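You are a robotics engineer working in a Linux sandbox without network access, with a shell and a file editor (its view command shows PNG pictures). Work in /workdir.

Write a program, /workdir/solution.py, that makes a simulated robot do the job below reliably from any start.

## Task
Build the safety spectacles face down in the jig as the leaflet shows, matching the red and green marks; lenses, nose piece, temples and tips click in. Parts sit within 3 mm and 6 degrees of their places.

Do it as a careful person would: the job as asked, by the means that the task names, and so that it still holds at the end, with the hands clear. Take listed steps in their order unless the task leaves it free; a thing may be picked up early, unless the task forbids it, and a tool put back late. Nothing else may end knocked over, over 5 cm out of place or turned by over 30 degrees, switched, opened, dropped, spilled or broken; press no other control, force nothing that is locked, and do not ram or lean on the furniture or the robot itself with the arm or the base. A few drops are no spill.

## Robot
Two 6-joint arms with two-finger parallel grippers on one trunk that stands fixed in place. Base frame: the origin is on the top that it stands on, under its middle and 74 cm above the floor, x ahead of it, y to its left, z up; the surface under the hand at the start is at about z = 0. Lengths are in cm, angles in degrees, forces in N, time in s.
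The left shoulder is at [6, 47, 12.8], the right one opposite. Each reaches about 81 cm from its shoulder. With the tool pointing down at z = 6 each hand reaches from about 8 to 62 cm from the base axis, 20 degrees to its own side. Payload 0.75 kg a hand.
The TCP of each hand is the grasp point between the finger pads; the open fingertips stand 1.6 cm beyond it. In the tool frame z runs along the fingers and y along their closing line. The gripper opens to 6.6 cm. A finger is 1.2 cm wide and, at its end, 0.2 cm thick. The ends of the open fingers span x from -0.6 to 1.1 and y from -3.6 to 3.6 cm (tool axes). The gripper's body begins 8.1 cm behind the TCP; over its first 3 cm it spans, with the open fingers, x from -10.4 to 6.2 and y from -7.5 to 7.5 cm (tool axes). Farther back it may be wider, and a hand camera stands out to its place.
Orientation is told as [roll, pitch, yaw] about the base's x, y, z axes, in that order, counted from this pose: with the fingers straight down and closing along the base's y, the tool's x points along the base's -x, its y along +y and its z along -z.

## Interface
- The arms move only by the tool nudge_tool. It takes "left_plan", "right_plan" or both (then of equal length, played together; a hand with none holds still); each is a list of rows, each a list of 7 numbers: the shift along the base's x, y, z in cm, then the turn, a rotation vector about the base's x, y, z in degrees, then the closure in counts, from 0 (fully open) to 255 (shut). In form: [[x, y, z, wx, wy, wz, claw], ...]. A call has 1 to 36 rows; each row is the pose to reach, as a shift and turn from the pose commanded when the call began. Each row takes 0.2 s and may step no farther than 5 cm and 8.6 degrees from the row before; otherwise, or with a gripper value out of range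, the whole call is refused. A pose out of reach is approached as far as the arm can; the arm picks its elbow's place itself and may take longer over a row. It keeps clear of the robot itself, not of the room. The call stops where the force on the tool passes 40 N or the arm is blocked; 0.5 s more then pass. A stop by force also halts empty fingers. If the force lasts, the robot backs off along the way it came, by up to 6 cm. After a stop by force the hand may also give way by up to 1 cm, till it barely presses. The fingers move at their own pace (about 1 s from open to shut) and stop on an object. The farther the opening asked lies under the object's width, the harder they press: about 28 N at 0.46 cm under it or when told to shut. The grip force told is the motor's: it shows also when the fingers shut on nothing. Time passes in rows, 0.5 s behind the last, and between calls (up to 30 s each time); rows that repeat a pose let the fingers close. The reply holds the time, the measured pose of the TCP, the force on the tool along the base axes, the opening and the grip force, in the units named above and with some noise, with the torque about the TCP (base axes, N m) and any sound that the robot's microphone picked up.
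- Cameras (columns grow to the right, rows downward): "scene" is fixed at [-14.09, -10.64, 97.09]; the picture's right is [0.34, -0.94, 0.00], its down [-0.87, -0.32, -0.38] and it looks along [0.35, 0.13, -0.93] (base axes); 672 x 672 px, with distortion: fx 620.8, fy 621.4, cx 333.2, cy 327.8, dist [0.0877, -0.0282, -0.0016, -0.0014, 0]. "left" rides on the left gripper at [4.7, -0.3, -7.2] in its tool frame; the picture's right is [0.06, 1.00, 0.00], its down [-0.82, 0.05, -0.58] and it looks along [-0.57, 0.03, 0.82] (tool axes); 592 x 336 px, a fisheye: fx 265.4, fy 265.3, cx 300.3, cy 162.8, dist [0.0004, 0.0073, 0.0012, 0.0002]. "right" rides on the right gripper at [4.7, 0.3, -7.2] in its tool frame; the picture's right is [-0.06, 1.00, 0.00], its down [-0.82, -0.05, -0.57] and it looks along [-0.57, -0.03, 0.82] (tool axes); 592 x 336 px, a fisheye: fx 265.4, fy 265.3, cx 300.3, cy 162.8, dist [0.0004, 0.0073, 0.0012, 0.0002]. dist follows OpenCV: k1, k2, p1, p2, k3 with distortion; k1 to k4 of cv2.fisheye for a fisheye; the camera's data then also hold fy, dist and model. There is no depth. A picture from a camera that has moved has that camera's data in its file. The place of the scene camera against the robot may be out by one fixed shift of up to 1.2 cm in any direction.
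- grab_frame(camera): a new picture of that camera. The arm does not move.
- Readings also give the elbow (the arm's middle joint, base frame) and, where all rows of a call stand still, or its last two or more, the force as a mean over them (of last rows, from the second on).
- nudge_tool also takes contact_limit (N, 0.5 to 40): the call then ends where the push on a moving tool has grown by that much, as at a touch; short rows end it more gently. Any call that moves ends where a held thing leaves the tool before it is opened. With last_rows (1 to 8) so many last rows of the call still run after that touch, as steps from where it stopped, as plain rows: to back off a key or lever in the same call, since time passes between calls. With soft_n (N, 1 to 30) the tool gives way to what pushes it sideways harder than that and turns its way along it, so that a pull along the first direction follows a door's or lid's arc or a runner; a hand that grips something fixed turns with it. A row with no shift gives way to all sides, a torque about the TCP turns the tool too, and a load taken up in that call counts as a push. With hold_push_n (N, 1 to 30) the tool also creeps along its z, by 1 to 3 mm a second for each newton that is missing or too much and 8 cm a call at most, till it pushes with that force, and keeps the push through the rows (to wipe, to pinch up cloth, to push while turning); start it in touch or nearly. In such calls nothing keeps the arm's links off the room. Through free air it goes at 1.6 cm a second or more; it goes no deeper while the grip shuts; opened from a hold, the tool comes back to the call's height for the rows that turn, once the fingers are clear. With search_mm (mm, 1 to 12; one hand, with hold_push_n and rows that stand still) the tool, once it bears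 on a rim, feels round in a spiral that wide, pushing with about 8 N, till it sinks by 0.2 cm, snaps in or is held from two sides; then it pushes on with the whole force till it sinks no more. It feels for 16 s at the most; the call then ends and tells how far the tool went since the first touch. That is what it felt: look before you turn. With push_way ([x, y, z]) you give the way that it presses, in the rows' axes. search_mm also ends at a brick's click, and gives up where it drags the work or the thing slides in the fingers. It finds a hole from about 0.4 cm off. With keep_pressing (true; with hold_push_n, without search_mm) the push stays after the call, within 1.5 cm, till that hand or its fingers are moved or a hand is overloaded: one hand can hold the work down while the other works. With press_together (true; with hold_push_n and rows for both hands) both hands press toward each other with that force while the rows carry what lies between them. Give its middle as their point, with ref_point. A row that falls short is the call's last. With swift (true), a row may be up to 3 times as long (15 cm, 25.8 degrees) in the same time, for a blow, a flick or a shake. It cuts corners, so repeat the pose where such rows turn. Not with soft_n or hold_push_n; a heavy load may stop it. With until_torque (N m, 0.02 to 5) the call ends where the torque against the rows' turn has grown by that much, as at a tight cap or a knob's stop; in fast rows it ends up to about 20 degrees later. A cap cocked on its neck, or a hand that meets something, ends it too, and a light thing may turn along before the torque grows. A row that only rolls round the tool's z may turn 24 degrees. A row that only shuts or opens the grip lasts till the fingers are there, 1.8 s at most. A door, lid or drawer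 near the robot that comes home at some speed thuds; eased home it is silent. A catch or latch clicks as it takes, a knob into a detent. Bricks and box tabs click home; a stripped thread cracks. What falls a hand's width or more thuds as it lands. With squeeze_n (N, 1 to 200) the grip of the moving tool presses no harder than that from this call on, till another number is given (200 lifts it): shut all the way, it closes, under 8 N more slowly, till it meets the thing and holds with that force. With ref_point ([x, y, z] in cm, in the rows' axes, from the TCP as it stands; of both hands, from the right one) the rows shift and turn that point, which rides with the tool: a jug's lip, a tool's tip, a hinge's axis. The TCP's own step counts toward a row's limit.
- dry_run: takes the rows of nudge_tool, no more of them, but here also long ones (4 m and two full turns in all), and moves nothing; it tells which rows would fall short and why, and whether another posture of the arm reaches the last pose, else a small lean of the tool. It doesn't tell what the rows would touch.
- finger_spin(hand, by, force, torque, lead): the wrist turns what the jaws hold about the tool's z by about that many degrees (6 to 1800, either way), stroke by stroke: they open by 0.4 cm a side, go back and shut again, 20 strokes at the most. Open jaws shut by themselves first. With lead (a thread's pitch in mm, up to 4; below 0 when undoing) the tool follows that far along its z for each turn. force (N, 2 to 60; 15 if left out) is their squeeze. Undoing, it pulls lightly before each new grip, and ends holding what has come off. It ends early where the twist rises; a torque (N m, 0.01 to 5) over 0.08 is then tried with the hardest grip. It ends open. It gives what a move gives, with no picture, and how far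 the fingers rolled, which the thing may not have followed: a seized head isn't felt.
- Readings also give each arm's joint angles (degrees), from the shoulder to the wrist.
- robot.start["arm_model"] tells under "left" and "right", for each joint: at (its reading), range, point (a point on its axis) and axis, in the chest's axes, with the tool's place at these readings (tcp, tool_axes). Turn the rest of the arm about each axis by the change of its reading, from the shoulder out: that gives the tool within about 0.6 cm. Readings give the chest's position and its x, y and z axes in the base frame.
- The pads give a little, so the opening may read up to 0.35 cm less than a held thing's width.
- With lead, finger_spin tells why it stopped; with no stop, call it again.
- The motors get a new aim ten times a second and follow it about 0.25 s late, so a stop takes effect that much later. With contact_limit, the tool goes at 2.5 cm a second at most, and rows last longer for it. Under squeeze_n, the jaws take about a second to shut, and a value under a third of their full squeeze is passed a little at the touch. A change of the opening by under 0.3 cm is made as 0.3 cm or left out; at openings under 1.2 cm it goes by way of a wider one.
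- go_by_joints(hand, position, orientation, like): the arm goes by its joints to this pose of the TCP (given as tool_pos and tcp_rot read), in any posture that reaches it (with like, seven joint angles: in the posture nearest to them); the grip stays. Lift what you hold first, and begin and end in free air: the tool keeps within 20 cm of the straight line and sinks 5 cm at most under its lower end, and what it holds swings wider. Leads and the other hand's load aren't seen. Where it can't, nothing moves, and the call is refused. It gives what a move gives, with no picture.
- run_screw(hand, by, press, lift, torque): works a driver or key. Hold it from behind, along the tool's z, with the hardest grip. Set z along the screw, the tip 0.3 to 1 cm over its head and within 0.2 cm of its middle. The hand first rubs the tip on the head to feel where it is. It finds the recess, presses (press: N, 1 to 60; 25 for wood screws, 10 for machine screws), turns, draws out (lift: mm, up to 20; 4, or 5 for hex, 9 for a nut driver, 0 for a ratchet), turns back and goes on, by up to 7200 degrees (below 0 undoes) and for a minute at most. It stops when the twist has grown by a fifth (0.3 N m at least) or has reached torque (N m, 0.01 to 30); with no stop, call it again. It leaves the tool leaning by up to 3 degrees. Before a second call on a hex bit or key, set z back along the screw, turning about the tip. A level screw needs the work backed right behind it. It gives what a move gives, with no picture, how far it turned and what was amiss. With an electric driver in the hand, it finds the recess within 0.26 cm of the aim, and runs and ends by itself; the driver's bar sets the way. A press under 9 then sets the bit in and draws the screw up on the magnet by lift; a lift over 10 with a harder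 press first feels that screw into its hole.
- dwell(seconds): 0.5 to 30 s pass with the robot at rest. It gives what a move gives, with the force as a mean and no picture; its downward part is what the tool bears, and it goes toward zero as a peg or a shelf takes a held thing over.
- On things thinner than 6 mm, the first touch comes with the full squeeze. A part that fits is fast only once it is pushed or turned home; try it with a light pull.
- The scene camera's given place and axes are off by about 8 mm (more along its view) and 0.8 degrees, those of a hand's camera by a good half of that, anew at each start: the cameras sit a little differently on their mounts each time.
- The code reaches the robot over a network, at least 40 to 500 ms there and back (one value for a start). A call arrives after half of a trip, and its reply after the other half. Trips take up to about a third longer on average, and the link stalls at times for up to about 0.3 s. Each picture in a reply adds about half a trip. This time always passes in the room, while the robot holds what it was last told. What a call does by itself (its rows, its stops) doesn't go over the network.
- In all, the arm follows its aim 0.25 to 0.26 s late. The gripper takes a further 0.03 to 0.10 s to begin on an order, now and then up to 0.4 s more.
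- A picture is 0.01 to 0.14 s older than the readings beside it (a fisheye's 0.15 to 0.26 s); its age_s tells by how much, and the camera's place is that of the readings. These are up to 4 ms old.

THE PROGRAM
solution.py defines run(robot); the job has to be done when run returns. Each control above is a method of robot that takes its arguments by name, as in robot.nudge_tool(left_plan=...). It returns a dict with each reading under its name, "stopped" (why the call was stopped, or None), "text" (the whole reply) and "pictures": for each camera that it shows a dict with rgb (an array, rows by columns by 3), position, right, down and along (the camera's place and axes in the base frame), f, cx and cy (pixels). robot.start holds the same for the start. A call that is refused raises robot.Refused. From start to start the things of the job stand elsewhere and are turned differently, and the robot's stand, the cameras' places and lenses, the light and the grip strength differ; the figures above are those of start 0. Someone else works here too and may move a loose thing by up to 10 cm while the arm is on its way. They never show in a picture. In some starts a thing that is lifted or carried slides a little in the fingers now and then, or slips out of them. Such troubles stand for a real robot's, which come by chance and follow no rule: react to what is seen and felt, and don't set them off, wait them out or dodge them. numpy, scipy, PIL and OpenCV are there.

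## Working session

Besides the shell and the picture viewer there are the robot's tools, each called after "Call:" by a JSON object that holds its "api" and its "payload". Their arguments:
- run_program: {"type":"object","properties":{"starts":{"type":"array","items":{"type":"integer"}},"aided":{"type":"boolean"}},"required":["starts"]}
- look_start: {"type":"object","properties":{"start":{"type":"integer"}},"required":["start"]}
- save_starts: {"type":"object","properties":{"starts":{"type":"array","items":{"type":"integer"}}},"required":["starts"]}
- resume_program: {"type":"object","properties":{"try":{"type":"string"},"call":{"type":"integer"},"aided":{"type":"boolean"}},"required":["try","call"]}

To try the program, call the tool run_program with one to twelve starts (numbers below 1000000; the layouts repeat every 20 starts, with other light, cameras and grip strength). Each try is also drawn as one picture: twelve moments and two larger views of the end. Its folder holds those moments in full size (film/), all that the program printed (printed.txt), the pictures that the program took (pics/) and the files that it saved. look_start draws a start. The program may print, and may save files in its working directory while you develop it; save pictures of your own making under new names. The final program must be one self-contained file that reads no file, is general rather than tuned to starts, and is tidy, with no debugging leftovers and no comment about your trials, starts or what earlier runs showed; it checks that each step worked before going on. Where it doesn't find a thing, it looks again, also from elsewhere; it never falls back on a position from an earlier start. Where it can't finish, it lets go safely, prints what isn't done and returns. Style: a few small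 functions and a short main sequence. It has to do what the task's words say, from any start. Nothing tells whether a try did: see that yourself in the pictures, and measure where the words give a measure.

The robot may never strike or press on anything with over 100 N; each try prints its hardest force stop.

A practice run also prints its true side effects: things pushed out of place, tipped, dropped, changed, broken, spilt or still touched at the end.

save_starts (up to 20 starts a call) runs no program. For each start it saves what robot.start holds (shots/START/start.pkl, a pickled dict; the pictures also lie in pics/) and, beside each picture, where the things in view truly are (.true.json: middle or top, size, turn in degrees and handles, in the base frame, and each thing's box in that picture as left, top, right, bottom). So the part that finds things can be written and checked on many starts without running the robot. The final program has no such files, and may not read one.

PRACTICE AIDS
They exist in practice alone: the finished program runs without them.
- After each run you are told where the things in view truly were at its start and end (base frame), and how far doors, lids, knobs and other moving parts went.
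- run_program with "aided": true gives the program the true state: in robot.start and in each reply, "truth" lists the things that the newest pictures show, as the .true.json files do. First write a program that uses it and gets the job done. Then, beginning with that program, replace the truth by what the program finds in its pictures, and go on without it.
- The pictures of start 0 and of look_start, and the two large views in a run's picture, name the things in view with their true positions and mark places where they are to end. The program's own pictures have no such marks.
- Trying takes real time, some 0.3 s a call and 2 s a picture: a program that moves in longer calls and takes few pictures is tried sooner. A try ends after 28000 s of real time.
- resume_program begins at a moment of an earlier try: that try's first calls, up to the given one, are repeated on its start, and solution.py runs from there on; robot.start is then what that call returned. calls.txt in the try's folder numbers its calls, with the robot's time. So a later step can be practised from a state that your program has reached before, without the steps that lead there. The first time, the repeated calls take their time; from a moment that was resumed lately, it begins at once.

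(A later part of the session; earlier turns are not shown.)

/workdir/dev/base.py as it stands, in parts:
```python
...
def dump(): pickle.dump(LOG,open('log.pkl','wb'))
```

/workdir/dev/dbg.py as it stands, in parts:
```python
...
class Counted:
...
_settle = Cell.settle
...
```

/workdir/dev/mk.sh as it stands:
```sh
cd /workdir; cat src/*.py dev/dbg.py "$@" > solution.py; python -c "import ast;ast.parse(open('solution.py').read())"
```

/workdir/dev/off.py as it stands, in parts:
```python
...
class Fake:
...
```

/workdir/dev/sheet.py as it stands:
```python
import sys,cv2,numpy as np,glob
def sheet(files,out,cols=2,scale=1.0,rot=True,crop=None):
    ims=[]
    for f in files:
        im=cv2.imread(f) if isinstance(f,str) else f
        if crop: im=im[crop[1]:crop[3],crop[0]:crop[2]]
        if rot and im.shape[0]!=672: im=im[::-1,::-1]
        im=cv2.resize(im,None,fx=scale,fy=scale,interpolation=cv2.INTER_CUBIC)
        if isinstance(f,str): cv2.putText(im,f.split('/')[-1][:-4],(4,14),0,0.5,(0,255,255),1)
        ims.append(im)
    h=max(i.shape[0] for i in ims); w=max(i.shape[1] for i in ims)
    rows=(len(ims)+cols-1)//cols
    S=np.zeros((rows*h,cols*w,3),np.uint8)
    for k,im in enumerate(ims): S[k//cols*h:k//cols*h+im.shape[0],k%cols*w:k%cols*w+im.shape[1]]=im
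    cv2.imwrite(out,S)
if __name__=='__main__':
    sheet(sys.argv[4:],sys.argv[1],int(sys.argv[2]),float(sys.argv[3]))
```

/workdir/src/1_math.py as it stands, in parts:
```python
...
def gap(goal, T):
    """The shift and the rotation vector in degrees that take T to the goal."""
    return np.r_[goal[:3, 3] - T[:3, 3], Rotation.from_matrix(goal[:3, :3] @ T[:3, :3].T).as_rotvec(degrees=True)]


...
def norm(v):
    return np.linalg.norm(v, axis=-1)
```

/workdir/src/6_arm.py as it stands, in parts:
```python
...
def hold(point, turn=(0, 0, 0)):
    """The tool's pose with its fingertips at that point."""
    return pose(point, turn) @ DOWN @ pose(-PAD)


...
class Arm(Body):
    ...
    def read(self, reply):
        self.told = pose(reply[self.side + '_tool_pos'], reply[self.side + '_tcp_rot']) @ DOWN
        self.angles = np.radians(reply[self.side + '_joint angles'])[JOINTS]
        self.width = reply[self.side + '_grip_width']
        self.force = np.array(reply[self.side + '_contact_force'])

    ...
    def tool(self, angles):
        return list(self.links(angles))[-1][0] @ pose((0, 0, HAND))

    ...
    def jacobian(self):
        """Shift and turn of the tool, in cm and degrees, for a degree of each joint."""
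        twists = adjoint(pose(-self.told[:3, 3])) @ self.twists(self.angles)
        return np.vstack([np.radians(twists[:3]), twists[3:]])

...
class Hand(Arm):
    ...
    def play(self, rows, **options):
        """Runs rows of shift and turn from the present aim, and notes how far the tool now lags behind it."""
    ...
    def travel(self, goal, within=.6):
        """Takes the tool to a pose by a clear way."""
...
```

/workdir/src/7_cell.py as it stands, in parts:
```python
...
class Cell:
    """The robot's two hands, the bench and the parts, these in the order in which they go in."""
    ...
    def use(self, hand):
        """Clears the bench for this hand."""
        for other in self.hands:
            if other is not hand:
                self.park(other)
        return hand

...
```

```bash
cd /workdir; cat > dev/m2.py <<'E'
exec(open('/workdir/dev/off.py').read())
def load(run):
    start,out=pickle.load(open(f'/workdir/runs/{run}/p1.pkl','rb')); h=Cell(Fake(start)).hands[1]; return h,out
if __name__=='__main__':
  for run in sys.argv[1:]:
    h,out=load(run); print(run,np.degrees(out[0][3])); last=None; line=[]; 
    q=out[0][3].copy()
    for (tag,ds,qa,ang,told,F),prev in zip(out[1:],out):
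        h.told,h.angles=told,ang; J=h.jacobian(); j=int(tag[-1]); g=gap(told,prev[4])
        W=np.r_[[1/.005]*3,[1/.04]*3]; col=J[:,j]*W
        d=col@(g*W)/(col@col); res=norm((g-J[:,j]*d)[:3]); q[j]+=np.radians(d)
        if tag!=last and line: print(last,' '.join(line)); line=[]
        line.append('%.2f%s'%(np.degrees(qa[j]-q[j]),'*%.2f'%res if res>.03 else '')); last=tag
    print(last,' '.join(line)); print(norm(J[:3].T))
E
python dev/m2.py 024_start0 024_start5
```

```text
024_start0 [ 61.2  12.7  87.1  31.4  43.1 -46.5]
stair0 -0.14 -0.18*0.07 -0.17*0.06 -0.20*0.09 -0.17*0.06 -0.20*0.04 -0.21*0.05 -0.12 -0.04
centre0 -0.34*0.10
stair0 -0.41 -0.29 -0.31 -0.38 -0.41*0.04 -0.44 -0.40*0.06 -0.47 -0.48
centre0 -0.21*0.04
back0 -0.07*0.05 -0.12*0.20 -0.13*0.10 -0.05*0.05 -0.48 -0.39 -0.50*0.11 -0.40*0.05
ramp0 -0.09*0.04 -0.10 -0.17*0.19 -0.20*0.12 -0.21
ring0 -0.31*0.12 -0.19*0.17 -0.28*0.07 -0.25*0.08 -0.37*0.12
stair1 0.46*0.04 0.62*0.05 0.65*0.05 0.49*0.18 0.74*0.10 0.44*0.14 0.69*0.05 0.68*0.05 0.88*0.07
centre1 -0.57*0.07
stair1 -0.99*0.06 -1.34*0.14 -1.71*0.09 -1.40*0.08 -1.63*0.10 -1.42*0.10 -1.51*0.03 -1.56*0.13 -1.57*0.07
centre1 -0.21*0.05
back1 0.86*0.05 1.15*0.10 0.83*0.10 0.79*0.15 -1.72*0.08 -2.02*0.04 -1.64 -1.29*0.11
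ramp1 0.75*0.10 0.93*0.10 0.37*0.09 0.67*0.28 0.95*0.12
ring1 -0.68*0.18 -0.67*0.06 -0.61*0.08 -0.95*0.18 -0.58*0.13
stair2 0.04*0.06 0.19*0.11 -0.06 0.16*0.07 0.29*0.04 0.27 0.40*0.04 0.52*0.09 0.27*0.05
centre2 -0.42*0.09
stair2 -0.58*0.13 -0.59 -0.26*0.03 -0.31*0.09 -0.34 -0.44*0.04 -0.47*0.09 -0.48*0.06 -0.56*0.03
centre2 0.19
back2 0.61*0.05 0.41 0.85*0.07 0.60*0.04 -0.09*0.06 -0.10*0.04 -0.47*0.03 -0.63
ramp2 0.46*0.14 0.90*0.06 0.84*0.12 0.71*0.06 0.74*0.03
ring2 0.14*0.11 0.08*0.11 0.49*0.06 0.22*0.14 0.32*0.16
stair3 0.14 0.36 0.04*0.10 0.19*0.05 0.44 -0.34*0.13 0.02 -0.06 0.15
centre3 -0.48*0.03
stair3 0.06 -0.19 -0.44 -0.09 -0.34 -0.55 0.04 -0.21 0.13
centre3 0.35*0.11
back3 0.37*0.11 0.48*0.07 0.52*0.11 -0.06 -0.56*0.04 -0.44*0.04 -0.37*0.04 -0.62
ramp3 0.29*0.10 0.08*0.03 -0.02*0.11 -0.07*0.07 -0.06*0.11
ring3 -0.22*0.08 -0.57*0.13 -0.25*0.04 -0.32*0.04 -0.11*0.09
stair4 0.32 0.31 0.54 -0.18*0.06 0.11 0.34 0.15 0.37 0.10*0.05
centre4 -0.40
stair4 -0.24 -0.42 -0.15 -0.40 -0.05 -0.28 0.06 -0.20 -0.05*0.05
centre4 -0.12*0.09
back4 -0.35 0.01 0.10 0.05 -0.34*0.11 0.08*0.08 -0.14*0.06 -0.75*0.07
ramp4 -0.13*0.04 0.61 0.31 0.30 0.37*0.06
ring4 -0.24*0.07 0.10*0.20 0.07*0.11 0.08*0.04 0.16*0.03
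back5 0.00*0.05 0.59*0.14 0.33*0.15 -0.08*0.08 -0.38*0.05 -0.13*0.09 -0.50*0.08 -0.16*0.11
[0.96 0.96 0.81 0.24 0.35 0.  ]
024_start5 [ 62.2  13.1  87.8  27.8  43.5 -45.1]
stair0 0.11*0.09 0.19 0.26*0.05 0.26 0.26*0.03 0.26 0.16*0.04 0.18*0.03 0.22
centre0 -0.06*0.08
stair0 -0.03 -0.06 0.01 -0.02*0.06 -0.09*0.03 -0.13 -0.08*0.06 -0.11 -0.11*0.04
centre0 0.16
back0 0.34*0.06 0.26 0.20 0.28*0.03 -0.08*0.04 -0.12 0.05 0.08*0.03
ramp0 0.21 0.16*0.17 0.24*0.06 0.17 0.28
ring0 0.07*0.07 0.17 0.09*0.08 0.02*0.12 0.08*0.11
stair1 0.57*0.08 1.02*0.05 1.40 1.55 1.36*0.05 1.60*0.04 1.33 1.37*0.04 1.16
centre1 -0.02*0.04
stair1 -0.43*0.03 -0.88*0.11 -0.83*0.04 -0.84*0.08 -0.70*0.07 -0.81*0.10 -0.66*0.10 -1.00*0.05 -0.63*0.15
centre1 0.61*0.05
back1 1.52*0.04 1.50*0.20 1.49*0.16 1.01*0.21 -0.98 -0.89*0.18 -0.95*0.05 -1.19*0.13
ramp1 1.65*0.48 1.46*0.31 1.09*0.05 1.49*0.16 1.30*0.08
ring1 0.15*0.14 0.01*0.20 0.18*0.23 0.06*0.04 0.37*0.22
stair2 -0.16*0.06 -0.08*0.09 -0.16 0.06*0.07 -0.22 -0.38*0.07 -0.23*0.04 -0.27*0.05 -0.17*0.05
centre2 -0.57*0.06
stair2 -0.70*0.06 -0.91 -0.74 -0.72*0.05 -0.81*0.06 -0.66*0.04 -0.80*0.05 -0.96*0.03 -0.67*0.06
centre2 0.03*0.05
back2 0.03*0.05 0.17*0.05 0.25*0.03 0.20 -0.48*0.04 -0.94*0.10 -1.05*0.06 -1.15*0.05
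ramp2 0.19*0.05 0.24*0.15 0.50*0.06 0.10*0.08 0.30*0.06
ring2 -0.36*0.08 -0.25*0.05 -0.15*0.12 -0.04 -0.32*0.10
stair3 0.33 0.53*0.11 0.72 0.45 0.61 0.21*0.04 0.37*0.05 0.63 0.23*0.04
centre3 -0.05*0.08
stair3 -0.31 0.12*0.04 -0.14 -0.40 -0.06 -0.33 -0.09 -0.32 -0.54
centre3 0.15
back3 0.03 0.23*0.06 0.11 0.46*0.08 -0.17*0.05 -0.20*0.05 -0.43*0.10 -0.13
ramp3 0.24*0.11 0.08 0.38 0.02*0.05 -0.07*0.05
ring3 -0.17*0.05 -0.42 -0.12*0.03 -0.11*0.06 -0.39*0.16
stair4 0.27 0.40 0.32*0.06 0.53 0.54 0.23 0.43 0.14 0.38
centre4 0.04*0.04
stair4 -0.13 -0.06 -0.13 -0.39 0.02*0.04 -0.11 -0.30 -0.22*0.04 -0.44
centre4 0.39*0.04
back4 0.62*0.15 0.65*0.08 0.97*0.07 0.50*0.03 -0.08*0.05 -0.05*0.09 -0.36*0.05 -0.16
ramp4 0.69*0.05 0.59*0.04 0.87 0.75*0.05 0.69*0.06
ring4 0.54*0.06 0.31 0.29*0.12 0.27*0.09 0.09
back5 0.13 0.36*0.09 0.33*0.04 0.27*0.12 -0.34*0.10 -0.14*0.03 0.20*0.10 -0.25*0.07
[0.94 0.95 0.81 0.24 0.35 0.  ]
```

```bash
cd /workdir; cat > dev/m3.py <<'E'
exec(open('/workdir/dev/m2.py').read().split("if __name__")[0])
h,out=load(sys.argv[1]); W=np.r_[[1/.004]*3,[1/.03]*3]
def est(ang,told):
    q=ang.copy()
    for _ in range(3):
        h.told,h.angles=h.tool(q)@OFF,q; J=h.jacobian(); A=np.vstack([J*W[:,None],np.eye(6)/.03]); b=np.r_[gap(told,h.told)*W,np.degrees(ang-q)/.03]
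        q=q+np.radians(np.linalg.lstsq(A,b,rcond=None)[0])
    return q
OFF=np.eye(4)
print(np.mean([gap(o[4],h.tool(o[3])) for o in out],0),np.std([gap(o[4],h.tool(o[3])) for o in out],0))
Q=np.array([est(o[3],o[4]) for o in out]); E=np.degrees(np.array([o[2] for o in out])-Q); D=np.degrees(np.diff(Q,axis=0))
for i in range(int(sys.argv[2]),int(sys.argv[3])): print(out[i][0],'dq',D[i-1],'e',E[i],'dx',gap(out[i][4],out[i-1][4])[:3],out[i][5])
E
python dev/m3.py 024_start0 1 85
```

```text
[ 0.02 -0.03  0.02  0.04  0.04 -0.04] [0.03 0.02 0.04 0.05 0.05 0.05]
stair0 dq [ 0.18  0.03 -0.    0.01 -0.06 -0.02] e [-0.06  0.06 -0.03 -0.12  0.14 -0.01] dx [-0.14  0.08 -0.01] [1.4 0.9 3.3]
stair0 dq [ 0.19  0.04  0.08 -0.02 -0.13  0.07] e [-0.13  0.03 -0.11 -0.09  0.27 -0.08] dx [-0.14  0.07 -0.07] [ 0.6 -0.1  1.8]
stair0 dq [ 0.18 -0.    0.05 -0.25 -0.02  0.37] e [-0.18  0.03 -0.15  0.16  0.29 -0.45] dx [-0.12  0.02 -0.06] [ 0.2 -0.8 -0.6]
stair0 dq [ 0.09 -0.02  0.05  0.42 -0.2  -0.8 ] e [-0.15  0.05 -0.2  -0.26  0.49  0.36] dx [-0.11  0.1   0.07] [0.3 1.3 1.2]
stair0 dq [ 0.17  0.02 -0.04 -0.44  0.09  0.47] e [-0.19  0.02 -0.15  0.18  0.4  -0.11] dx [-0.09  0.01 -0.06] [-0.1  0.3  1.4]
stair0 dq [ 0.22  0.02  0.01 -0.21 -0.05  0.33] e [-0.28  0.   -0.16  0.39  0.45 -0.44] dx [-0.15  0.06 -0.04] [ 0.1 -0.7  1. ]
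stair0 dq [ 0.   -0.02  0.06  0.62 -0.02 -0.72] e [-0.16  0.02 -0.22 -0.23  0.46  0.28] dx [-0.11  0.05  0.05] [1.2 1.6 0.9]
stair0 dq [-0.01  0.02 -0.    0.19  0.05 -0.13] e [-0.02 -0.   -0.22 -0.41  0.41  0.4 ] dx [-0.03  0.01 -0.01] [ 0.1 -0.3  1.2]
stair0 dq [ 0.05  0.02 -0.01 -0.01  0.01  0.02] e [ 0.06 -0.02 -0.21 -0.4   0.4   0.38] dx [-0.04  0.02 -0.01] [0.9 2.3 1.4]
centre0 dq [-0.02 -0.01  0.07 -0.39  0.02  0.48] e [-0.32 -0.01 -0.28 -0.02  0.39 -0.09] dx [ 0.07 -0.08 -0.09] [-1.7 -1.9 -0.8]
stair0 dq [-0.04  0.03 -0.05 -0.1   0.03  0.03] e [-0.41 -0.04 -0.23  0.08  0.36 -0.12] dx [ 0.05 -0.01 -0.01] [-0.9 -2.6 -0.5]
stair0 dq [-0.27 -0.    0.01  0.07  0.03 -0.14] e [-0.27 -0.04 -0.24  0.01  0.33  0.02] dx [ 0.22 -0.09  0.  ] [-1.6 -2.6 -0.6]
stair0 dq [-0.16  0.   -0.02  0.16  0.07 -0.26] e [-0.23 -0.04 -0.22 -0.15  0.26  0.28] dx [ 0.1  -0.04  0.02] [-1.5 -1.4 -0.2]
stair0 dq [-0.08  0.01  0.01  0.15 -0.01 -0.1 ] e [-0.27 -0.05 -0.23 -0.3   0.27  0.38] dx [ 0.05 -0.01  0.  ] [0.8 2.  1.1]
stair0 dq [-0.1   0.    0.1   0.13 -0.1   0.  ] e [-0.3  -0.05 -0.33 -0.43  0.37  0.38] dx [ 0.08 -0.03 -0.04] [-0.2 -0.3  0.5]
stair0 dq [-0.11 -0.01  0.03  0.1  -0.01 -0.01] e [-0.31 -0.04 -0.36 -0.53  0.38  0.39] dx [ 0.08 -0.04  0.  ] [0.4 0.6 0.9]
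stair0 dq [-0.07  0.02  0.02 -0.39 -0.12  0.  ] e [-0.36 -0.06 -0.38 -0.14  0.5   0.38] dx [ 0.16 -0.05 -0.06] [-0.9 -0.1  1.5]
stair0 dq [-0.04  0.01 -0.01 -0.05  0.03  0.06] e [-0.45 -0.07 -0.37 -0.09  0.47  0.33] dx [ 0.04 -0.02 -0.01] [-0.2  0.5  0.6]
stair0 dq [-0.14 -0.    0.04  0.1  -0.01 -0.02] e [-0.44 -0.07 -0.42 -0.18  0.48  0.35] dx [ 0.1  -0.05 -0.02] [-0.8  0.   0.8]
centre0 dq [ 0.19 -0.01  0.05 -0.08 -0.23  0.46] e [-0.23 -0.06 -0.46 -0.1   0.71 -0.12] dx [-0.11  0.08  0.  ] [1.1 0.6 1.8]
back0 dq [-0.16  0.    0.1   0.12 -0.06 -0.42] e [-0.06 -0.06 -0.56 -0.22  0.77  0.3 ] dx [ 0.12 -0.06 -0.05] [1.4 2.8 2. ]
back0 dq [ 0.24 -0.    0.02 -0.44  0.43  0.4 ] e [-0.12 -0.06 -0.58  0.22  0.34 -0.1 ] dx [-0.25 -0.05 -0.14] [-1.2 -1.8 -0.7]
back0 dq [-0.07  0.02 -0.03 -0.05 -0.31  0.03] e [-0.2  -0.08 -0.55  0.27  0.65 -0.13] dx [0.15 0.04 0.05] [0.9 0.3 1.1]
back0 dq [ 0.02  0.03 -0.05  0.36  0.05 -0.05] e [-0.04 -0.12 -0.5  -0.09  0.6  -0.08] dx [-0.08  0.06  0.04] [-1.7 -4.  -1. ]
back0 dq [ 0.35  0.    0.01  0.02  0.   -0.08] e [-0.47 -0.12 -0.51 -0.11  0.6  -0.01] dx [-0.32  0.12 -0.01] [-2.4 -2.9 -1.9]
back0 dq [-0.07  0.   -0.02 -0.16 -0.09 -0.08] e [-0.43 -0.13 -0.49  0.05  0.69  0.08] dx [ 0.12 -0.02  0.01] [-2.1 -1.1 -0.1]
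back0 dq [ 0.13  0.02 -0.    0.16  0.39 -0.14] e [-0.43 -0.15 -0.49 -0.11  0.3   0.22] dx [-0.24  0.   -0.07] [-1.1 -0.9 -0.5]
back0 dq [-0.08 -0.02 -0.01 -0.1  -0.16  0.22] e [-0.38 -0.13 -0.48 -0.01  0.46 -0.  ] dx [ 0.13 -0.01  0.04] [-0.4  0.4  0.1]
ramp0 dq [-0.25  0.03  0.01 -0.09 -0.14  0.1 ] e [-0.12 -0.16 -0.49  0.08  0.6  -0.1 ] dx [ 0.27 -0.07 -0.02] [ 0.4 -0.1  0.5]
ramp0 dq [-0.22 -0.01  0.02  0.19 -0.01 -0.09] e [-0.09 -0.15 -0.51 -0.11  0.61 -0.01] dx [ 0.16 -0.06  0.02] [1.6 1.1 1.2]
ramp0 dq [ 0.25  0.01  0.12 -0.48  0.11  0.41] e [-0.24 -0.16 -0.62  0.37  0.51 -0.41] dx [-0.19 -0.02 -0.17] [-0.6 -1.9 -2. ]
ramp0 dq [ 0.01  0.02 -0.05  0.31 -0.17 -0.29] e [-0.24 -0.17 -0.57  0.06  0.67 -0.13] dx [-0.01  0.09  0.09] [1.1 0.3 0.8]
ramp0 dq [-0.03 -0.01  0.02 -0.12 -0.02  0.08] e [-0.27 -0.17 -0.59  0.18  0.69 -0.21] dx [ 0.05 -0.03 -0.02] [1.2 0.7 0.7]
ring0 dq [ 0.07 -0.   -0.11  0.15  0.63 -0.1 ] e [-0.23 -0.17 -0.48  0.03  0.06 -0.11] dx [-0.23 -0.04 -0.01] [-2.2 -3.9 -1.4]
ring0 dq [-0.15  0.02 -0.29 -0.22  0.08  0.01] e [-0.16 -0.18 -0.2   0.25 -0.02 -0.12] dx [0.2  0.   0.15] [ 0.3 -1.1  0.2]
ring0 dq [ 0.05  0.    0.14  0.38 -0.38 -0.38] e [-0.23 -0.19 -0.33 -0.13  0.37  0.26] dx [-0.04  0.09  0.01] [1.2 1.7 1.3]
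ring0 dq [-0.16  0.03  0.15  0.18 -0.36 -0.14] e [-0.22 -0.22 -0.48 -0.32  0.72  0.4 ] dx [ 0.18 -0.01 -0.06] [0.1 1.  0.7]
ring0 dq [ 0.16 -0.   -0.02 -0.58  0.23  0.69] e [-0.42 -0.22 -0.46  0.27  0.49 -0.29] dx [-0.1  -0.05 -0.09] [-1.2 -1.  -0.9]
stair1 dq [-0.    0.   -0.02  0.18  0.02 -0.08] e [-0.41  0.21 -0.44  0.08  0.47 -0.21] dx [-0.03  0.02  0.03] [-1.8 -3.7 -1.5]
stair1 dq [-0.02  0.33 -0.06  0.07 -0.03 -0.13] e [-0.39  0.31 -0.38  0.01  0.51 -0.08] dx [ 0.05  0.07 -0.25] [-1.4 -3.6 -0.3]
stair1 dq [-0.02  0.42  0.02  0.33  0.04 -0.37] e [-0.37  0.32 -0.4  -0.31  0.46  0.29] dx [-0.02  0.07 -0.38] [-1.1 -3.4  0.7]
stair1 dq [-0.08  0.5   0.01 -0.52  0.07  0.67] e [-0.28  0.24 -0.41  0.2   0.39 -0.38] dx [ 0.17 -0.05 -0.56] [-3.5 -4.5 -1.5]
stair1 dq [-0.03  0.26  0.02  0.44 -0.29 -0.56] e [-0.25  0.42 -0.43 -0.23  0.68  0.18] dx [ 0.04  0.11 -0.16] [-0.3 -2.   0.8]
stair1 dq [ 0.04  0.67 -0.04 -0.2   0.47  0.19] e [-0.29  0.18 -0.39 -0.03  0.21 -0.02] dx [-0.07 -0.01 -0.71] [-3.5 -5.1 -1.9]
stair1 dq [-0.01  0.18  0.02 -0.02 -0.15 -0.03] e [-0.27  0.42 -0.41 -0.01  0.36  0.01] dx [ 0.06  0.03 -0.16] [-1.1 -3.   0.9]
stair1 dq [-0.03  0.48 -0.01  0.34  0.04 -0.26] e [-0.25  0.37 -0.4  -0.35  0.31  0.27] dx [-0.02  0.07 -0.42] [-1.3 -2.7  0.8]
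stair1 dq [-0.07  0.24  0.05  0.18 -0.17 -0.29] e [-0.17  0.56 -0.45 -0.53  0.48  0.56] dx [ 0.08  0.03 -0.22] [-0.4 -2.2  0.5]
centre1 dq [ 0.    0.22 -0.04 -0.39  0.08  0.39] e [-0.17 -0.86 -0.41 -0.14  0.4   0.17] dx [ 0.06 -0.03 -0.24] [ 1.   0.4 -0.9]
stair1 dq [-0.04 -0.01 -0.06  0.06  0.32 -0.15] e [-0.13 -1.28 -0.35 -0.2   0.07  0.32] dx [-0.04 -0.05  0.01] [ 0.2  0.9 -0.4]
stair1 dq [-0.05 -0.    0.04  0.3  -0.45 -0.38] e [-0.08 -1.7  -0.39 -0.5   0.52  0.7 ] dx [0.1  0.09 0.08] [2.9 6.  1.1]
stair1 dq [ 0.01 -0.14  0.02 -0.29  0.21  0.62] e [-0.1  -1.99 -0.41 -0.21  0.31  0.08] dx [-0.03 -0.09  0.05] [ 0.2  2.2 -2.1]
stair1 dq [-0.02 -0.7   0.03  0.17 -0.28 -0.24] e [-0.08 -1.72 -0.45 -0.38  0.59  0.32] dx [ 0.02 -0.01  0.71] [ 2.9  5.2 -0.2]
stair1 dq [ 0.03 -0.25 -0.03 -0.17  0.32  0.22] e [-0.11 -1.9  -0.42 -0.21  0.27  0.1 ] dx [-0.09 -0.08  0.19] [ 2.4  3.9 -1.4]
stair1 dq [ 0.02 -0.57  0.    0.08 -0.34 -0.21] e [-0.13 -1.75 -0.42 -0.29  0.61  0.31] dx [0.02 0.02 0.61] [ 3.4  3.5 -0.4]
stair1 dq [-0.02 -0.36 -0.01 -0.05  0.12  0.13] e [-0.11 -1.82 -0.41 -0.24  0.49  0.18] dx [-0.02 -0.07  0.32] [ 2.   4.1 -0.9]
stair1 dq [ 0.19 -0.48  0.07 -0.45  0.02  0.31] e [-0.3  -1.77 -0.48  0.21  0.47 -0.13] dx [-0.15 -0.07  0.35] [ 1.3  1.8 -1.5]
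stair1 dq [-0.05 -0.37 -0.04  0.42  0.18 -0.15] e [-0.26 -1.83 -0.44 -0.21  0.29  0.01] dx [-0.09 -0.03  0.4 ] [ 1.5  2.3 -0.6]
centre1 dq [ 0.   -0.16  0.09  0.13 -0.28 -0.38] e [-0.26 -0.46 -0.54 -0.34  0.57  0.39] dx [0.02 0.02 0.15] [ 0.4  0.3 -1.2]
back1 dq [-0.05 -1.22  0.03  0.19  0.19  0.02] e [-0.21  0.63 -0.57 -0.53  0.39  0.37] dx [-0.13 -0.2   1.12] [-1.5 -1.6  0.8]
back1 dq [-0.01 -0.41 -0.05 -0.44 -0.02  0.29] e [-0.21  0.95 -0.52 -0.1   0.41  0.08] dx [ 0.06 -0.09  0.37] [-0.9 -1.7  0.7]
back1 dq [-0.01  0.36 -0.01 -0.21  0.32  0.18] e [-0.2   0.69 -0.51  0.11  0.08 -0.1 ] dx [-0.01 -0.03 -0.41] [-2.3 -4.7 -0.1]
back1 dq [-0.19 -0.05  0.25  0.74 -0.57 -0.77] e [-0.01  0.65 -0.76 -0.63  0.65  0.67] dx [0.14 0.04 0.06] [0.7 1.  2.3]
back1 dq [-0.06  2.36  0.19 -0.12 -0.01 -0.05] e [ 0.04 -1.71 -0.95 -0.51  0.66  0.72] dx [ 0.2   0.2  -2.39] [ 3.   4.4 -0.5]
back1 dq [-0.    0.6  -0.22 -0.    0.29  0.04] e [ 0.04 -2.12 -0.73 -0.51  0.37  0.68] dx [ 0.    0.08 -0.46] [ 0.2  0.9 -2.9]
back1 dq [ 0.15 -0.18 -0.21 -0.8   0.2   0.99] e [-0.1  -1.76 -0.52  0.3   0.18 -0.32] dx [-0.02 -0.03  0.19] [ 0.6  0.1 -3.4]
back1 dq [ 0.04 -0.18  0.02  0.4  -0.25 -0.33] e [-0.14 -1.48 -0.54 -0.1   0.42  0.01] dx [-0.05  0.08  0.25] [ 2.  4. -1.]
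ramp1 dq [ 0.02 -1.9  -0.24 -0.08  0.14 -0.06] e [-0.17  0.43 -0.3  -0.02  0.28  0.07] dx [-0.13 -0.18  1.94] [-0.8 -1.6  0.9]
ramp1 dq [-0.   -0.49  0.49  0.49 -0.38 -0.33] e [-0.16  0.83 -0.8  -0.51  0.66  0.4 ] dx [-0.1  -0.09  0.23] [0.3 1.4 2.3]
ramp1 dq [ 0.13  0.45 -0.16 -0.4   0.28  0.41] e [-0.29  0.25 -0.63 -0.11  0.39 -0.01] dx [-0.06  0.06 -0.4 ] [-2.4 -5.7 -2. ]
ramp1 dq [-0.03  0.32 -0.62  0.01  0.01 -0.12] e [-0.26  0.12 -0.01 -0.12  0.38  0.11] dx [0.15 0.21 0.15] [-1.4 -2.5 -0.3]
ramp1 dq [ 0.02 -0.5   0.31 -0.3  -0.17  0.3 ] e [-0.28  0.63 -0.33  0.18  0.55 -0.19] dx [-0.01 -0.16  0.24] [-0.1 -0.4  2. ]
ring1 dq [-0.09  1.23  0.39  0.48  0.16 -0.59] e [-0.19 -0.76 -0.72 -0.3   0.39  0.39] dx [-0.02  0.04 -1.42] [ 0.3  3.2 -0.2]
ring1 dq [ 0.09 -0.    0.13  0.03 -0.27 -0.09] e [-0.28 -0.7  -0.84 -0.32  0.65  0.48] dx [-0.04  0.04 -0.04] [0.2 0.3 0. ]
ring1 dq [ 0.14  0.08 -0.23 -0.61  0.37  0.89] e [-0.42 -0.67 -0.62  0.29  0.29 -0.41] dx [-0.07 -0.01 -0.05] [-0.7 -1.6 -1. ]
ring1 dq [-0.1   0.51 -0.09  0.1  -0.31 -0.09] e [-0.32 -1.13 -0.53  0.18  0.59 -0.33] dx [ 0.19  0.12 -0.35] [-0.6 -0.1 -1.8]
ring1 dq [ 0.05 -0.13 -0.11  0.21  0.24 -0.4 ] e [-0.37 -0.84 -0.41 -0.03  0.35  0.07] dx [-0.13  0.02  0.19] [1.  3.7 0.9]
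stair2 dq [-0.06  0.01  0.34  0.3  -0.26 -0.39] e [-0.32 -0.85 -0.5  -0.33  0.62  0.46] dx [ 0.01 -0.04 -0.18] [2.  4.5 1.5]
stair2 dq [-0.02 -0.05  0.07 -0.45  0.02  0.65] e [-0.3  -0.8  -0.32  0.12  0.6  -0.19] dx [ 0.07 -0.09 -0.06] [2.5 3.4 1.4]
stair2 dq [ 0.    0.01  0.53  0.02 -0.08 -0.08] e [-0.31 -0.81 -0.6   0.1   0.67 -0.11] dx [-0.08 -0.15 -0.37] [4.1 5.2 1.2]
stair2 dq [-0.03 -0.02  0.1   0.42  0.04 -0.21] e [-0.28 -0.79 -0.45 -0.32  0.64  0.1 ] dx [-0.07  0.   -0.01] [1.  3.1 0.7]
stair2 dq [ 0.03 -0.02  0.14  0.02  0.03  0.02] e [-0.3  -0.77 -0.34 -0.34  0.6   0.08] dx [-0.06 -0.04 -0.08] [2.  4.9 0.5]
stair2 dq [-0.02 -0.    0.24 -0.02  0.07 -0.12] e [-0.28 -0.76 -0.32 -0.31  0.53  0.2 ] dx [-0.04 -0.1  -0.18] [2.6 5.2 1.6]
stair2 dq [ 0.02 -0.02  0.12  0.01  0.07  0.02] e [-0.3  -0.74 -0.2  -0.32  0.46  0.18] dx [-0.06 -0.05 -0.08] [2.3 4.  1.1]
stair2 dq [-0.13  0.    0.18  0.2  -0.03 -0.42] e [-0.17 -0.74 -0.13 -0.52  0.49  0.6 ] dx [ 0.06 -0.07 -0.1 ] [1.  4.3 1. ]
```

```bash
cd /workdir; python - <<'E'
import pickle,numpy as np
np.set_printoptions(precision=2,suppress=True,linewidth=200)
C=pickle.load(open('runs/023_start0/calls.pkl','rb'))
last=None
for n,k,kw,r,p in C[440:700]:
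    if 'left_joint angles' in r:
        v=r['left_joint angles']+r['left_tool_pos']
        if last is None or n%12==0 or n<452: print(n,r['time_s'],list(kw),v)
        last=v
print()
prev=None
for n,k,kw,r,p in C[:900]:
    if k=='nudge_tool':
        s='left' if 'left_plan' in kw else 'right'
        if prev and not np.any(np.array(kw[s+'_plan'])[:,:6]) and len(kw)==1: print(n,s,np.array(r[s+'_joint angles'])-prev[s+'_joint angles'],np.array(r[s+'_tool_pos'])-prev[s+'_tool_pos'])
        prev=r
E
```

```text
441 652.7 ['left_plan'] [63.8, 25.7, 0.0, 90.4, 13.4, 45.2, -31.8, 25.95, -1.01, 5.45]
442 653.5 ['left_plan'] [63.8, 25.7, 0.0, 90.4, 13.3, 46.1, -31.2, 25.78, -0.76, 5.4]
443 654.4 ['left_plan'] [63.5, 24.0, 0.0, 89.3, 13.1, 48.6, -31.3, 25.95, -0.66, 7.26]
444 655.4 ['left_plan'] [63.4, 21.6, 0.0, 89.2, 12.7, 50.7, -31.2, 25.88, -0.19, 9.23]
446 663.6 ['left_plan'] [43.4, -5.7, 0.0, 92.6, 7.3, 80.2, -19.1, 31.43, 19.51, 25.6]
447 669.0 ['left_plan'] [10.0, -31.0, 0.0, 99.3, 2.4, 109.0, -8.9, 24.05, 43.02, 32.75]
448 670.8 ['left_plan'] [8.9, -27.8, 0.0, 105.4, 2.4, 98.9, -9.4, 27.45, 42.82, 28.63]
449 671.8 ['left_plan'] [7.9, -27.1, 0.0, 110.9, 2.6, 96.3, -10.6, 27.1, 43.17, 25.51]
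450 673.2 ['right_plan'] [7.9, -27.0, 0.0, 111.0, 2.6, 96.3, -10.6, 27.1, 43.2, 25.42]
451 678.8 ['right_plan'] [7.8, -26.9, 0.0, 111.2, 2.6, 96.2, -10.6, 27.07, 43.18, 25.32]
456 687.4 ['right_plan'] [7.8, -26.8, 0.0, 111.2, 2.6, 96.2, -10.6, 27.11, 43.19, 25.23]
468 713.0 ['right_plan'] [7.8, -26.7, 0.0, 111.3, 2.7, 96.1, -10.6, 27.13, 43.15, 25.18]
480 723.4 ['right_plan'] [7.8, -26.6, 0.0, 111.3, 2.7, 96.1, -10.6, 27.14, 43.14, 25.16]
492 733.3 ['right_plan'] [7.8, -26.6, 0.0, 111.3, 2.7, 96.1, -10.6, 27.14, 43.14, 25.15]
504 743.6 ['right_plan'] [7.8, -26.6, 0.0, 111.3, 2.7, 96.1, -10.6, 27.16, 43.13, 25.13]
516 753.5 ['right_plan'] [7.8, -26.6, 0.0, 111.3, 2.7, 96.1, -10.6, 27.16, 43.13, 25.13]
528 763.2 ['right_plan'] [7.8, -26.6, 0.0, 111.3, 2.7, 96.1, -10.6, 27.16, 43.13, 25.12]
540 773.1 ['right_plan'] [7.8, -26.5, 0.0, 111.3, 2.7, 96.1, -10.6, 27.17, 43.13, 25.12]
552 782.8 ['right_plan'] [7.8, -26.5, 0.0, 111.3, 2.7, 96.1, -10.6, 27.17, 43.13, 25.11]
564 793.0 ['right_plan'] [7.8, -26.5, 0.0, 111.3, 2.7, 96.1, -10.6, 27.17, 43.13, 25.11]
576 802.9 ['right_plan'] [7.8, -26.5, 0.0, 111.3, 2.7, 96.1, -10.6, 27.17, 43.13, 25.11]
588 812.7 ['right_plan'] [7.8, -26.5, 0.0, 111.3, 2.7, 96.1, -10.6, 27.17, 43.13, 25.11]
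600 823.1 ['right_plan'] [7.8, -26.5, 0.0, 111.3, 2.7, 96.1, -10.6, 27.17, 43.13, 25.11]
612 833.3 ['right_plan'] [7.8, -26.5, 0.0, 111.3, 2.7, 96.1, -10.6, 27.17, 43.13, 25.1]
624 843.1 ['right_plan'] [7.8, -26.5, 0.0, 111.3, 2.7, 96.1, -10.6, 27.17, 43.13, 25.1]
636 853.1 ['right_plan'] [7.8, -26.5, 0.0, 111.3, 2.7, 96.1, -10.6, 27.17, 43.13, 25.1]
660 873.0 ['right_plan'] [7.8, -26.5, 0.0, 111.3, 2.7, 96.1, -10.6, 27.17, 43.13, 25.1]
672 883.1 ['right_plan'] [7.8, -26.5, 0.0, 111.3, 2.7, 96.1, -10.6, 27.17, 43.13, 25.1]
684 893.3 ['right_plan'] [7.8, -26.5, 0.0, 111.3, 2.7, 96.1, -10.6, 27.17, 43.13, 25.1]
696 903.1 ['right_plan'] [7.8, -26.5, 0.0, 111.3, 2.7, 96.1, -10.6, 27.17, 43.13, 25.1]

3 left [ 0.   0.   0.   0.  -0.1  0.   0. ] [0.01 0.02 0.  ]
12 left [ 0.   0.   0.   0.2  0.  -0.2  0.2] [-0.02  0.06 -0.08]
42 left [-0.1  0.1  0.  -0.1  0.1  0.2 -0.1] [0.04 0.05 0.03]
47 left [-0.1 -0.1  0.  -0.2  0.   0.2  0. ] [ 0.05 -0.02  0.16]
55 left [ 0.   0.1  0.  -0.2  0.   0.  -0.1] [ 0.11 -0.1   0.06]
65 left [-0.1  0.   0.  -0.1  0.1 -0.1 -0.3] [ 0.1  -0.04  0.07]
86 left [ 0.3  0.   0.   0.1  0.2 -0.1  0.1] [-0.2  -0.14  0.07]
91 left [ 0.  -0.2  0.  -0.2  0.1  0.2 -0.2] [-0.04 -0.02  0.22]
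105 left [-0.1 -0.2  0.  -0.3  0.2  0.2 -0.1] [ 0.06 -0.07  0.29]
111 left [-0.1  0.3  0.  -0.4  0.1  0.2 -0.1] [ 0.08 -0.07  0.  ]
121 left [ 0.1  0.   0.  -0.3 -0.4  0.   0.6] [ 0.19 -0.05  0.15]
141 left [ 0.   0.1  0.  -0.3  0.   0.1  0. ] [ 0.02 -0.08  0.04]
146 left [-0.3 -0.2  0.  -0.1  0.4  0.4 -0.5] [0.1  0.07 0.24]
170 right [ 0.   0.1  0.  -0.3  0.   0.1 -0.4] [0.11 0.05 0.06]
177 right [ 0.   0.2  0.   0.1  0.  -0.2  0. ] [-0.03 -0.01 -0.15]
213 right [0. 0. 0. 0. 0. 0. 0.] [-0.01  0.    0.01]
214 right [0. 0. 0. 0. 0. 0. 0.] [0. 0. 0.]
219 right [-0.1 -0.2  0.  -0.3  0.   0.2  0.1] [0.11 0.01 0.25]
230 right [-0.1  0.   0.   0.   0.  -0.1  0. ] [ 0.   -0.03 -0.02]
245 right [ 0.   0.   0.   0.   0.1  0.  -0.2] [0.   0.   0.01]
246 right [ 0.   0.   0.  -0.1  0.3  0.  -0.2] [-0.07  0.01 -0.05]
255 left [0.1 0.  0.  0.  0.  0.1 0. ] [ 0.   -0.01  0.01]
267 left [ 0.1  0.1  0.  -0.1 -0.5  0.2  0.4] [ 0.03  0.1  -0.11]
292 left [0. 0. 0. 0. 0. 0. 0.] [ 0.   -0.01  0.  ]
299 right [-0.1 -0.1  0.   0.   0.1  0.   0. ] [ 0.01 -0.01  0.01]
311 right [ 0.2 -0.1  0.   0.2  0.5 -0.3  0.1] [-0.1   0.09  0.02]
331 right [ 0.   0.   0.   0.  -0.1  0.2  0. ] [ 0.   -0.02  0.  ]
332 right [ 0.   0.   0.  -0.1 -0.1  0.2  0.1] [-0.01 -0.03  0.  ]
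337 right [-0.1 -0.2  0.  -0.1  0.   0.4  0. ] [-0.01 -0.09  0.19]
349 right [ 0.1  0.1  0.   0.3  1.1 -0.1 -0.9] [-0.05  0.04 -0.05]
397 right [ 0.   0.   0.   0.4  1.8 -0.4 -2. ] [-0.12 -0.06 -0.11]
404 left [ 0.1  0.   0.   0.  -0.2  0.   0. ] [0.02 0.02 0.01]
417 left [-0.1  0.   0.  -0.2  0.1  0.  -0.2] [ 0.07 -0.03  0.04]
441 left [ 0.1  0.   0.   0.   0.  -0.1  0. ] [-0.06 -0.05 -0.02]
450 right [0. 0. 0. 0. 0. 0. 0.] [-0.01  0.    0.  ]
460 right [ 0.1  0.1  0.  -0.1  0.   0.3 -0.1] [-0.09  0.1   0.04]
847 right [ 0.   0.   0.   0.   0.3 -0.1 -0.2] [-0.05  0.04  0.04]
852 right [-0.1 -0.1  0.   0.  -0.1  0.1  0. ] [ 0.08 -0.02  0.13]
865 right [ 0.   0.   0.   0.2  0.1  0.1 -0.1] [-0.12  0.04  0.02]
```

```bash
cd /workdir; cat > dev/p2.py <<'E'

def run(robot):
    robot = Counted(robot); c = Cell(robot); _settle(c); h = c.hands[1]; c.use(h)
    out = []
    def note(tag, ds=None): out.append((tag, ds, h.qa.copy(), h.angles.copy(), h.told.copy(), h.force.copy()))
    def jmove(tag, *ds, **kw):
        q = h.qa; T = h.tool(q)
        h.play([gap(h.tool(q + np.radians(d)), T) for d in ds], **kw); h.qa = q + np.radians(ds[-1]); note(tag, np.array(ds))
    try:
        h.travel(hold((26, 5, 20), (0, -45, 90)))
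        h.qa = h.angles.copy(); E = np.eye(6)
        note('start')
        for k in range(10): h.play([np.zeros(6)]); note('zero')
        for k in range(12): jmove('tiny', E[1] * .001 * (-1) ** k)
        for k in range(12): jmove('small', E[1] * .03 * (-1) ** k)
        for k in range(12): jmove('shoulder', E[1] * .3 * (-1) ** k)
        for k in range(12): jmove('shoulder3', *[E[1] * .3 * (-1) ** k] * 4)
        for k in range(12): jmove('ramp', *[E[1] * .3 * (-1) ** k * s for s in np.linspace(0, 1, 7)[1:]])
        for k in range(12): jmove('limit', E[1] * .3 * (-1) ** k, contact_limit=30)
        for k in range(12): jmove('soft', E[1] * .3 * (-1) ** k, soft_n=30)
        for k in range(12): jmove('swift', E[1] * .3 * (-1) ** k, swift=True)
        for k in range(12): jmove('roll', E[5] * .1 * (-1) ** k)
        for k in range(12): h.play([np.r_[0, 0, .3 * (-1) ** k, 0, 0, 0]]); note('pure z')
        for k in range(12): h.play([np.zeros(6)] * 3); note('zero3')
        for k in range(8):
            h.read(robot.dwell(seconds=.5)); note('dwell')
    finally:
        _pk.dump((dict(robot.start), out), open('p1.pkl', 'wb'))
E
sh dev/mk.sh dev/p2.py
```

```text
(no output)
```

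Call:
{"api": "run_program", "payload": {"starts": [0], "aided": true}}

```text
start 0: the program ran to its end; ended at 170 s after 154 calls; force stops 0; side effects: none; picture: runs/025_start0/film.png
truly, at the start (base frame, cm): frame front middle [22.5, 27.0, 3.0], turned -90.0 degrees; side shield middle [22.1, -15.5, 3.2], turned -90.0 degrees; side shield middle [22.1, -20.5, 3.2], turned -90.0 degrees; red-dot lens middle [32.0, 32.0, 2.8], turned -90.0 degrees; red-band temple middle [31.0, -15.5, 6.2], turned -90.0 degrees; ear tip middle [29.9, -25.5, 4.0], turned -90.0 degrees; green-dot lens middle [32.2, 22.0, 2.8], turned -92.0 degrees; green-band temple middle [31.0, -20.5, 6.2], turned -90.0 degrees; ear tip middle [29.9, -30.5, 4.0], turned -90.0 degrees; nose piece middle [30.6, -38.3, 0.8], turned 94.0 degrees; leaflet middle [51.0, -10.6, 13.3], turned -93.0 degrees; steel test ball middle [44.0, 29.0, 1.2], turned -90.0 degrees
truly, at the end (base frame, cm): frame front middle [22.5, 27.0, 3.0], turned -90.0 degrees; side shield middle [22.1, -15.5, 3.2], turned -90.0 degrees; side shield middle [22.1, -20.5, 3.2], turned -90.0 degrees; red-dot lens middle [32.0, 32.0, 2.8], turned -90.0 degrees; red-band temple middle [31.0, -15.5, 6.2], turned -90.0 degrees; ear tip middle [29.9, -25.5, 4.0], turned -90.0 degrees; green-dot lens middle [32.2, 22.0, 2.8], turned -92.0 degrees; green-band temple middle [31.0, -20.5, 6.2], turned -90.0 degrees; ear tip middle [29.9, -30.5, 4.0], turned -90.0 degrees; nose piece middle [30.6, -38.3, 0.8], turned 94.0 degrees; leaflet middle [51.0, -10.6, 13.3], turned -93.0 degrees; steel test ball middle [44.0, 29.0, 1.2], turned -90.0 degrees
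```

```bash
cd /workdir; sed -i 's/^for i in range(int(sys.argv\[2\]).*$//' dev/m3.py; cat >> dev/m3.py <<'E'
import itertools
for tag,g in itertools.groupby(range(1,len(out)),key=lambda i:out[i][0]):
    I=list(g); print(tag,'rms dq',np.sqrt((D[np.array(I)-1]**2).mean(0)))
    for j in (3,4,5): print('    ',np.degrees(Q[I,j]-Q[0,j]))
E
python dev/m3.py 025_start0
```

```text
[ 0.02 -0.03  0.03  0.04  0.03 -0.03] [0.03 0.02 0.04 0.06 0.05 0.05]
zero rms dq [0.01 0.01 0.02 0.02 0.03 0.01]
     [0.02 0.02 0.02 0.   0.   0.   0.   0.06 0.09 0.09]
     [ 0.02 -0.03 -0.11 -0.09 -0.09 -0.1  -0.09 -0.09 -0.1  -0.1 ]
     [-0.01 -0.01 -0.01 -0.01 -0.01 -0.01 -0.01 -0.03 -0.05 -0.05]
tiny rms dq [0.01 0.02 0.01 0.01 0.01 0.02]
     [0.09 0.09 0.12 0.12 0.12 0.1  0.1  0.1  0.1  0.1  0.1  0.12]
     [-0.11 -0.1  -0.09 -0.1  -0.12 -0.1  -0.1  -0.1  -0.13 -0.13 -0.13 -0.11]
     [-0.05 -0.04 -0.11 -0.11 -0.08 -0.07 -0.07 -0.07 -0.07 -0.07 -0.07 -0.09]
small rms dq [0.01 0.01 0.01 0.01 0.02 0.01]
     [0.11 0.11 0.11 0.12 0.12 0.12 0.12 0.12 0.1  0.1  0.09 0.1 ]
     [-0.11 -0.12 -0.12 -0.12 -0.16 -0.17 -0.17 -0.18 -0.19 -0.2  -0.17 -0.16]
     [-0.08 -0.08 -0.08 -0.07 -0.1  -0.1  -0.1  -0.1  -0.09 -0.09 -0.09 -0.08]
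shoulder rms dq [0.02 0.02 0.05 0.21 0.25 0.19]
     [ 0.21 -0.09  0.24  0.3   0.49  0.23  0.02  0.01  0.2   0.18  0.29 -0.08]
     [-0.44  0.   -0.28 -0.11 -0.1  -0.15  0.06  0.08 -0.02 -0.08 -0.31  0.2 ]
     [-0.22  0.01 -0.18 -0.29 -0.7  -0.4  -0.31 -0.39 -0.51 -0.41 -0.51 -0.32]
shoulder3 rms dq [0.03 0.02 0.05 0.19 0.18 0.16]
     [ 0.03  0.09 -0.11  0.09  0.41  0.39  0.32  0.3   0.52  0.48  0.11  0.33]
     [-0.   -0.02 -0.39 -0.13 -0.27 -0.22 -0.21 -0.2  -0.37 -0.4  -0.45 -0.14]
     [-0.21 -0.41 -0.2  -0.23 -0.62 -0.59 -0.57 -0.69 -0.59 -0.5  -0.57 -0.48]
ramp rms dq [0.02 0.02 0.03 0.14 0.18 0.15]
     [ 0.24 -0.19 -0.2  -0.19 -0.09 -0.19 -0.13 -0.22 -0.22 -0.21 -0.12 -0.19]
     [-0.48 -0.21 -0.17 -0.17 -0.48 -0.23 -0.17 -0.19 -0.2  -0.18 -0.36 -0.29]
     [-0.29  0.02 -0.    0.   -0.1   0.02 -0.04  0.08  0.09  0.09 -0.11  0.09]
limit rms dq [0.01 0.01 0.03 0.04 0.08 0.05]
     [-0.2  -0.3  -0.29 -0.28 -0.25 -0.25 -0.2  -0.2  -0.17 -0.16 -0.17 -0.19]
     [-0.26 -0.11 -0.16 -0.16 -0.29 -0.3  -0.4  -0.28 -0.28 -0.31 -0.31 -0.35]
     [0.1  0.2  0.2  0.2  0.14 0.14 0.09 0.09 0.02 0.02 0.01 0.11]
soft rms dq [0.01 0.01 0.03 0.02 0.04 0.07]
     [-0.21 -0.21 -0.2  -0.19 -0.18 -0.19 -0.19 -0.21 -0.17 -0.21 -0.18 -0.18]
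     [-0.32 -0.33 -0.41 -0.3  -0.32 -0.3  -0.31 -0.27 -0.28 -0.31 -0.33 -0.3 ]
     [ 0.12  0.12  0.11  0.09  0.01  0.09  0.01  0.1  -0.    0.09  0.08  0.03]
swift rms dq [0.01 0.01 0.04 0.07 0.1  0.09]
     [-0.2  -0.18 -0.07 -0.07 -0.09 -0.1  -0.12 -0.29 -0.29 -0.18 -0.18 -0.21]
     [-0.3  -0.3  -0.31 -0.31 -0.4  -0.37 -0.5  -0.23 -0.28 -0.27 -0.28 -0.18]
     [ 0.09  0.03 -0.09 -0.09 -0.08 -0.04 -0.02  0.18  0.19  0.01  0.01  0.1 ]
roll rms dq [0.01 0.02 0.02 0.02 0.02 0.03]
     [-0.21 -0.21 -0.27 -0.25 -0.24 -0.26 -0.26 -0.3  -0.3  -0.3  -0.3  -0.28]
     [-0.17 -0.15 -0.2  -0.18 -0.21 -0.22 -0.21 -0.22 -0.19 -0.17 -0.17 -0.19]
     [0.1  0.07 0.1  0.12 0.13 0.11 0.11 0.18 0.19 0.2  0.2  0.2 ]
pure z rms dq [0.01 0.01 0.07 0.11 0.13 0.2 ]
     [-0.63 -0.48 -0.46 -0.43 -0.43 -0.43 -0.41 -0.41 -0.4  -0.37 -0.39 -0.39]
     [0.19 0.22 0.2  0.12 0.18 0.18 0.22 0.22 0.23 0.09 0.22 0.11]
     [0.77 0.42 0.41 0.39 0.39 0.39 0.38 0.38 0.37 0.27 0.3  0.3 ]
zero3 rms dq [0.01 0.01 0.02 0.02 0.03 0.01]
     [-0.39 -0.39 -0.39 -0.39 -0.39 -0.39 -0.39 -0.39 -0.39 -0.39 -0.39 -0.31]
     [ 0.11  0.1   0.1   0.02  0.02  0.02  0.02  0.    0.    0.   -0.   -0.01]
     [0.3  0.3  0.3  0.3  0.3  0.29 0.29 0.33 0.33 0.33 0.32 0.29]
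dwell rms dq [0.   0.01 0.01 0.   0.02 0.  ]
     [-0.3  -0.3  -0.3  -0.3  -0.3  -0.3  -0.31 -0.3 ]
     [-0.04 -0.04 -0.04 -0.04 -0.04 -0.04 -0.1  -0.09]
     [0.28 0.28 0.28 0.28 0.28 0.28 0.28 0.29]
```

```bash
cd /workdir; python - <<'E'
s=open('dev/p2.py').read()
a=s.index("        for k in range(10): h.play"); b=s.index("    finally")
s=s[:a]+'''        def ramp(j, d, n): return [E[j] * d * (i + 1) / n for i in range(n)]
        for rep in range(3):
            for tag, j, d, n, kw in [('plain.3', 1, .3, 1, {}), ('limit.3', 1, .3, 1, dict(contact_limit=30)), ('soft.3', 1, .3, 1, dict(soft_n=30)),
                                     ('plain3', 1, 3, 2, {}), ('limit3', 1, 3, 2, dict(contact_limit=30)), ('soft3', 1, 3, 2, dict(soft_n=30)),
                                     ('slow.3/10', 1, .3, 10, {}), ('slow.6/36', 1, .6, 36, {}), ('plain.1', 1, .1, 1, {}), ('plain.06', 1, .06, 1, {}), ('torque3', 1, 3, 2, dict(until_torque=5))]:
                for k in range(6): jmove(tag, *ramp(j, d * (-1) ** (k + 1), n), **kw)
'''+s[b:]
open('dev/p3.py','w').write(s)
s=open('dev/m3.py').read()
s=s[:s.index('import itertools')]+'''
for tag in dict.fromkeys(o[0] for o in out[1:]):
    I=np.array([i for i in range(1,len(out)) if out[i][0]==tag]); dx=np.array([gap(out[i][4],out[i-1][4])[:3] for i in I])
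    print('%-10s'%tag,'rms dq',np.sqrt((D[I-1]**2).mean(0)),'rms dx',np.sqrt((dx**2).mean(0)),'blocks',[round(float(np.sqrt((D[b-1][:,3:]**2).mean())),2) for b in I.reshape(-1,6)])
'''
open('dev/m3.py','w').write(s)
E
sh dev/mk.sh dev/p3.py
```

```text
(no output)
```

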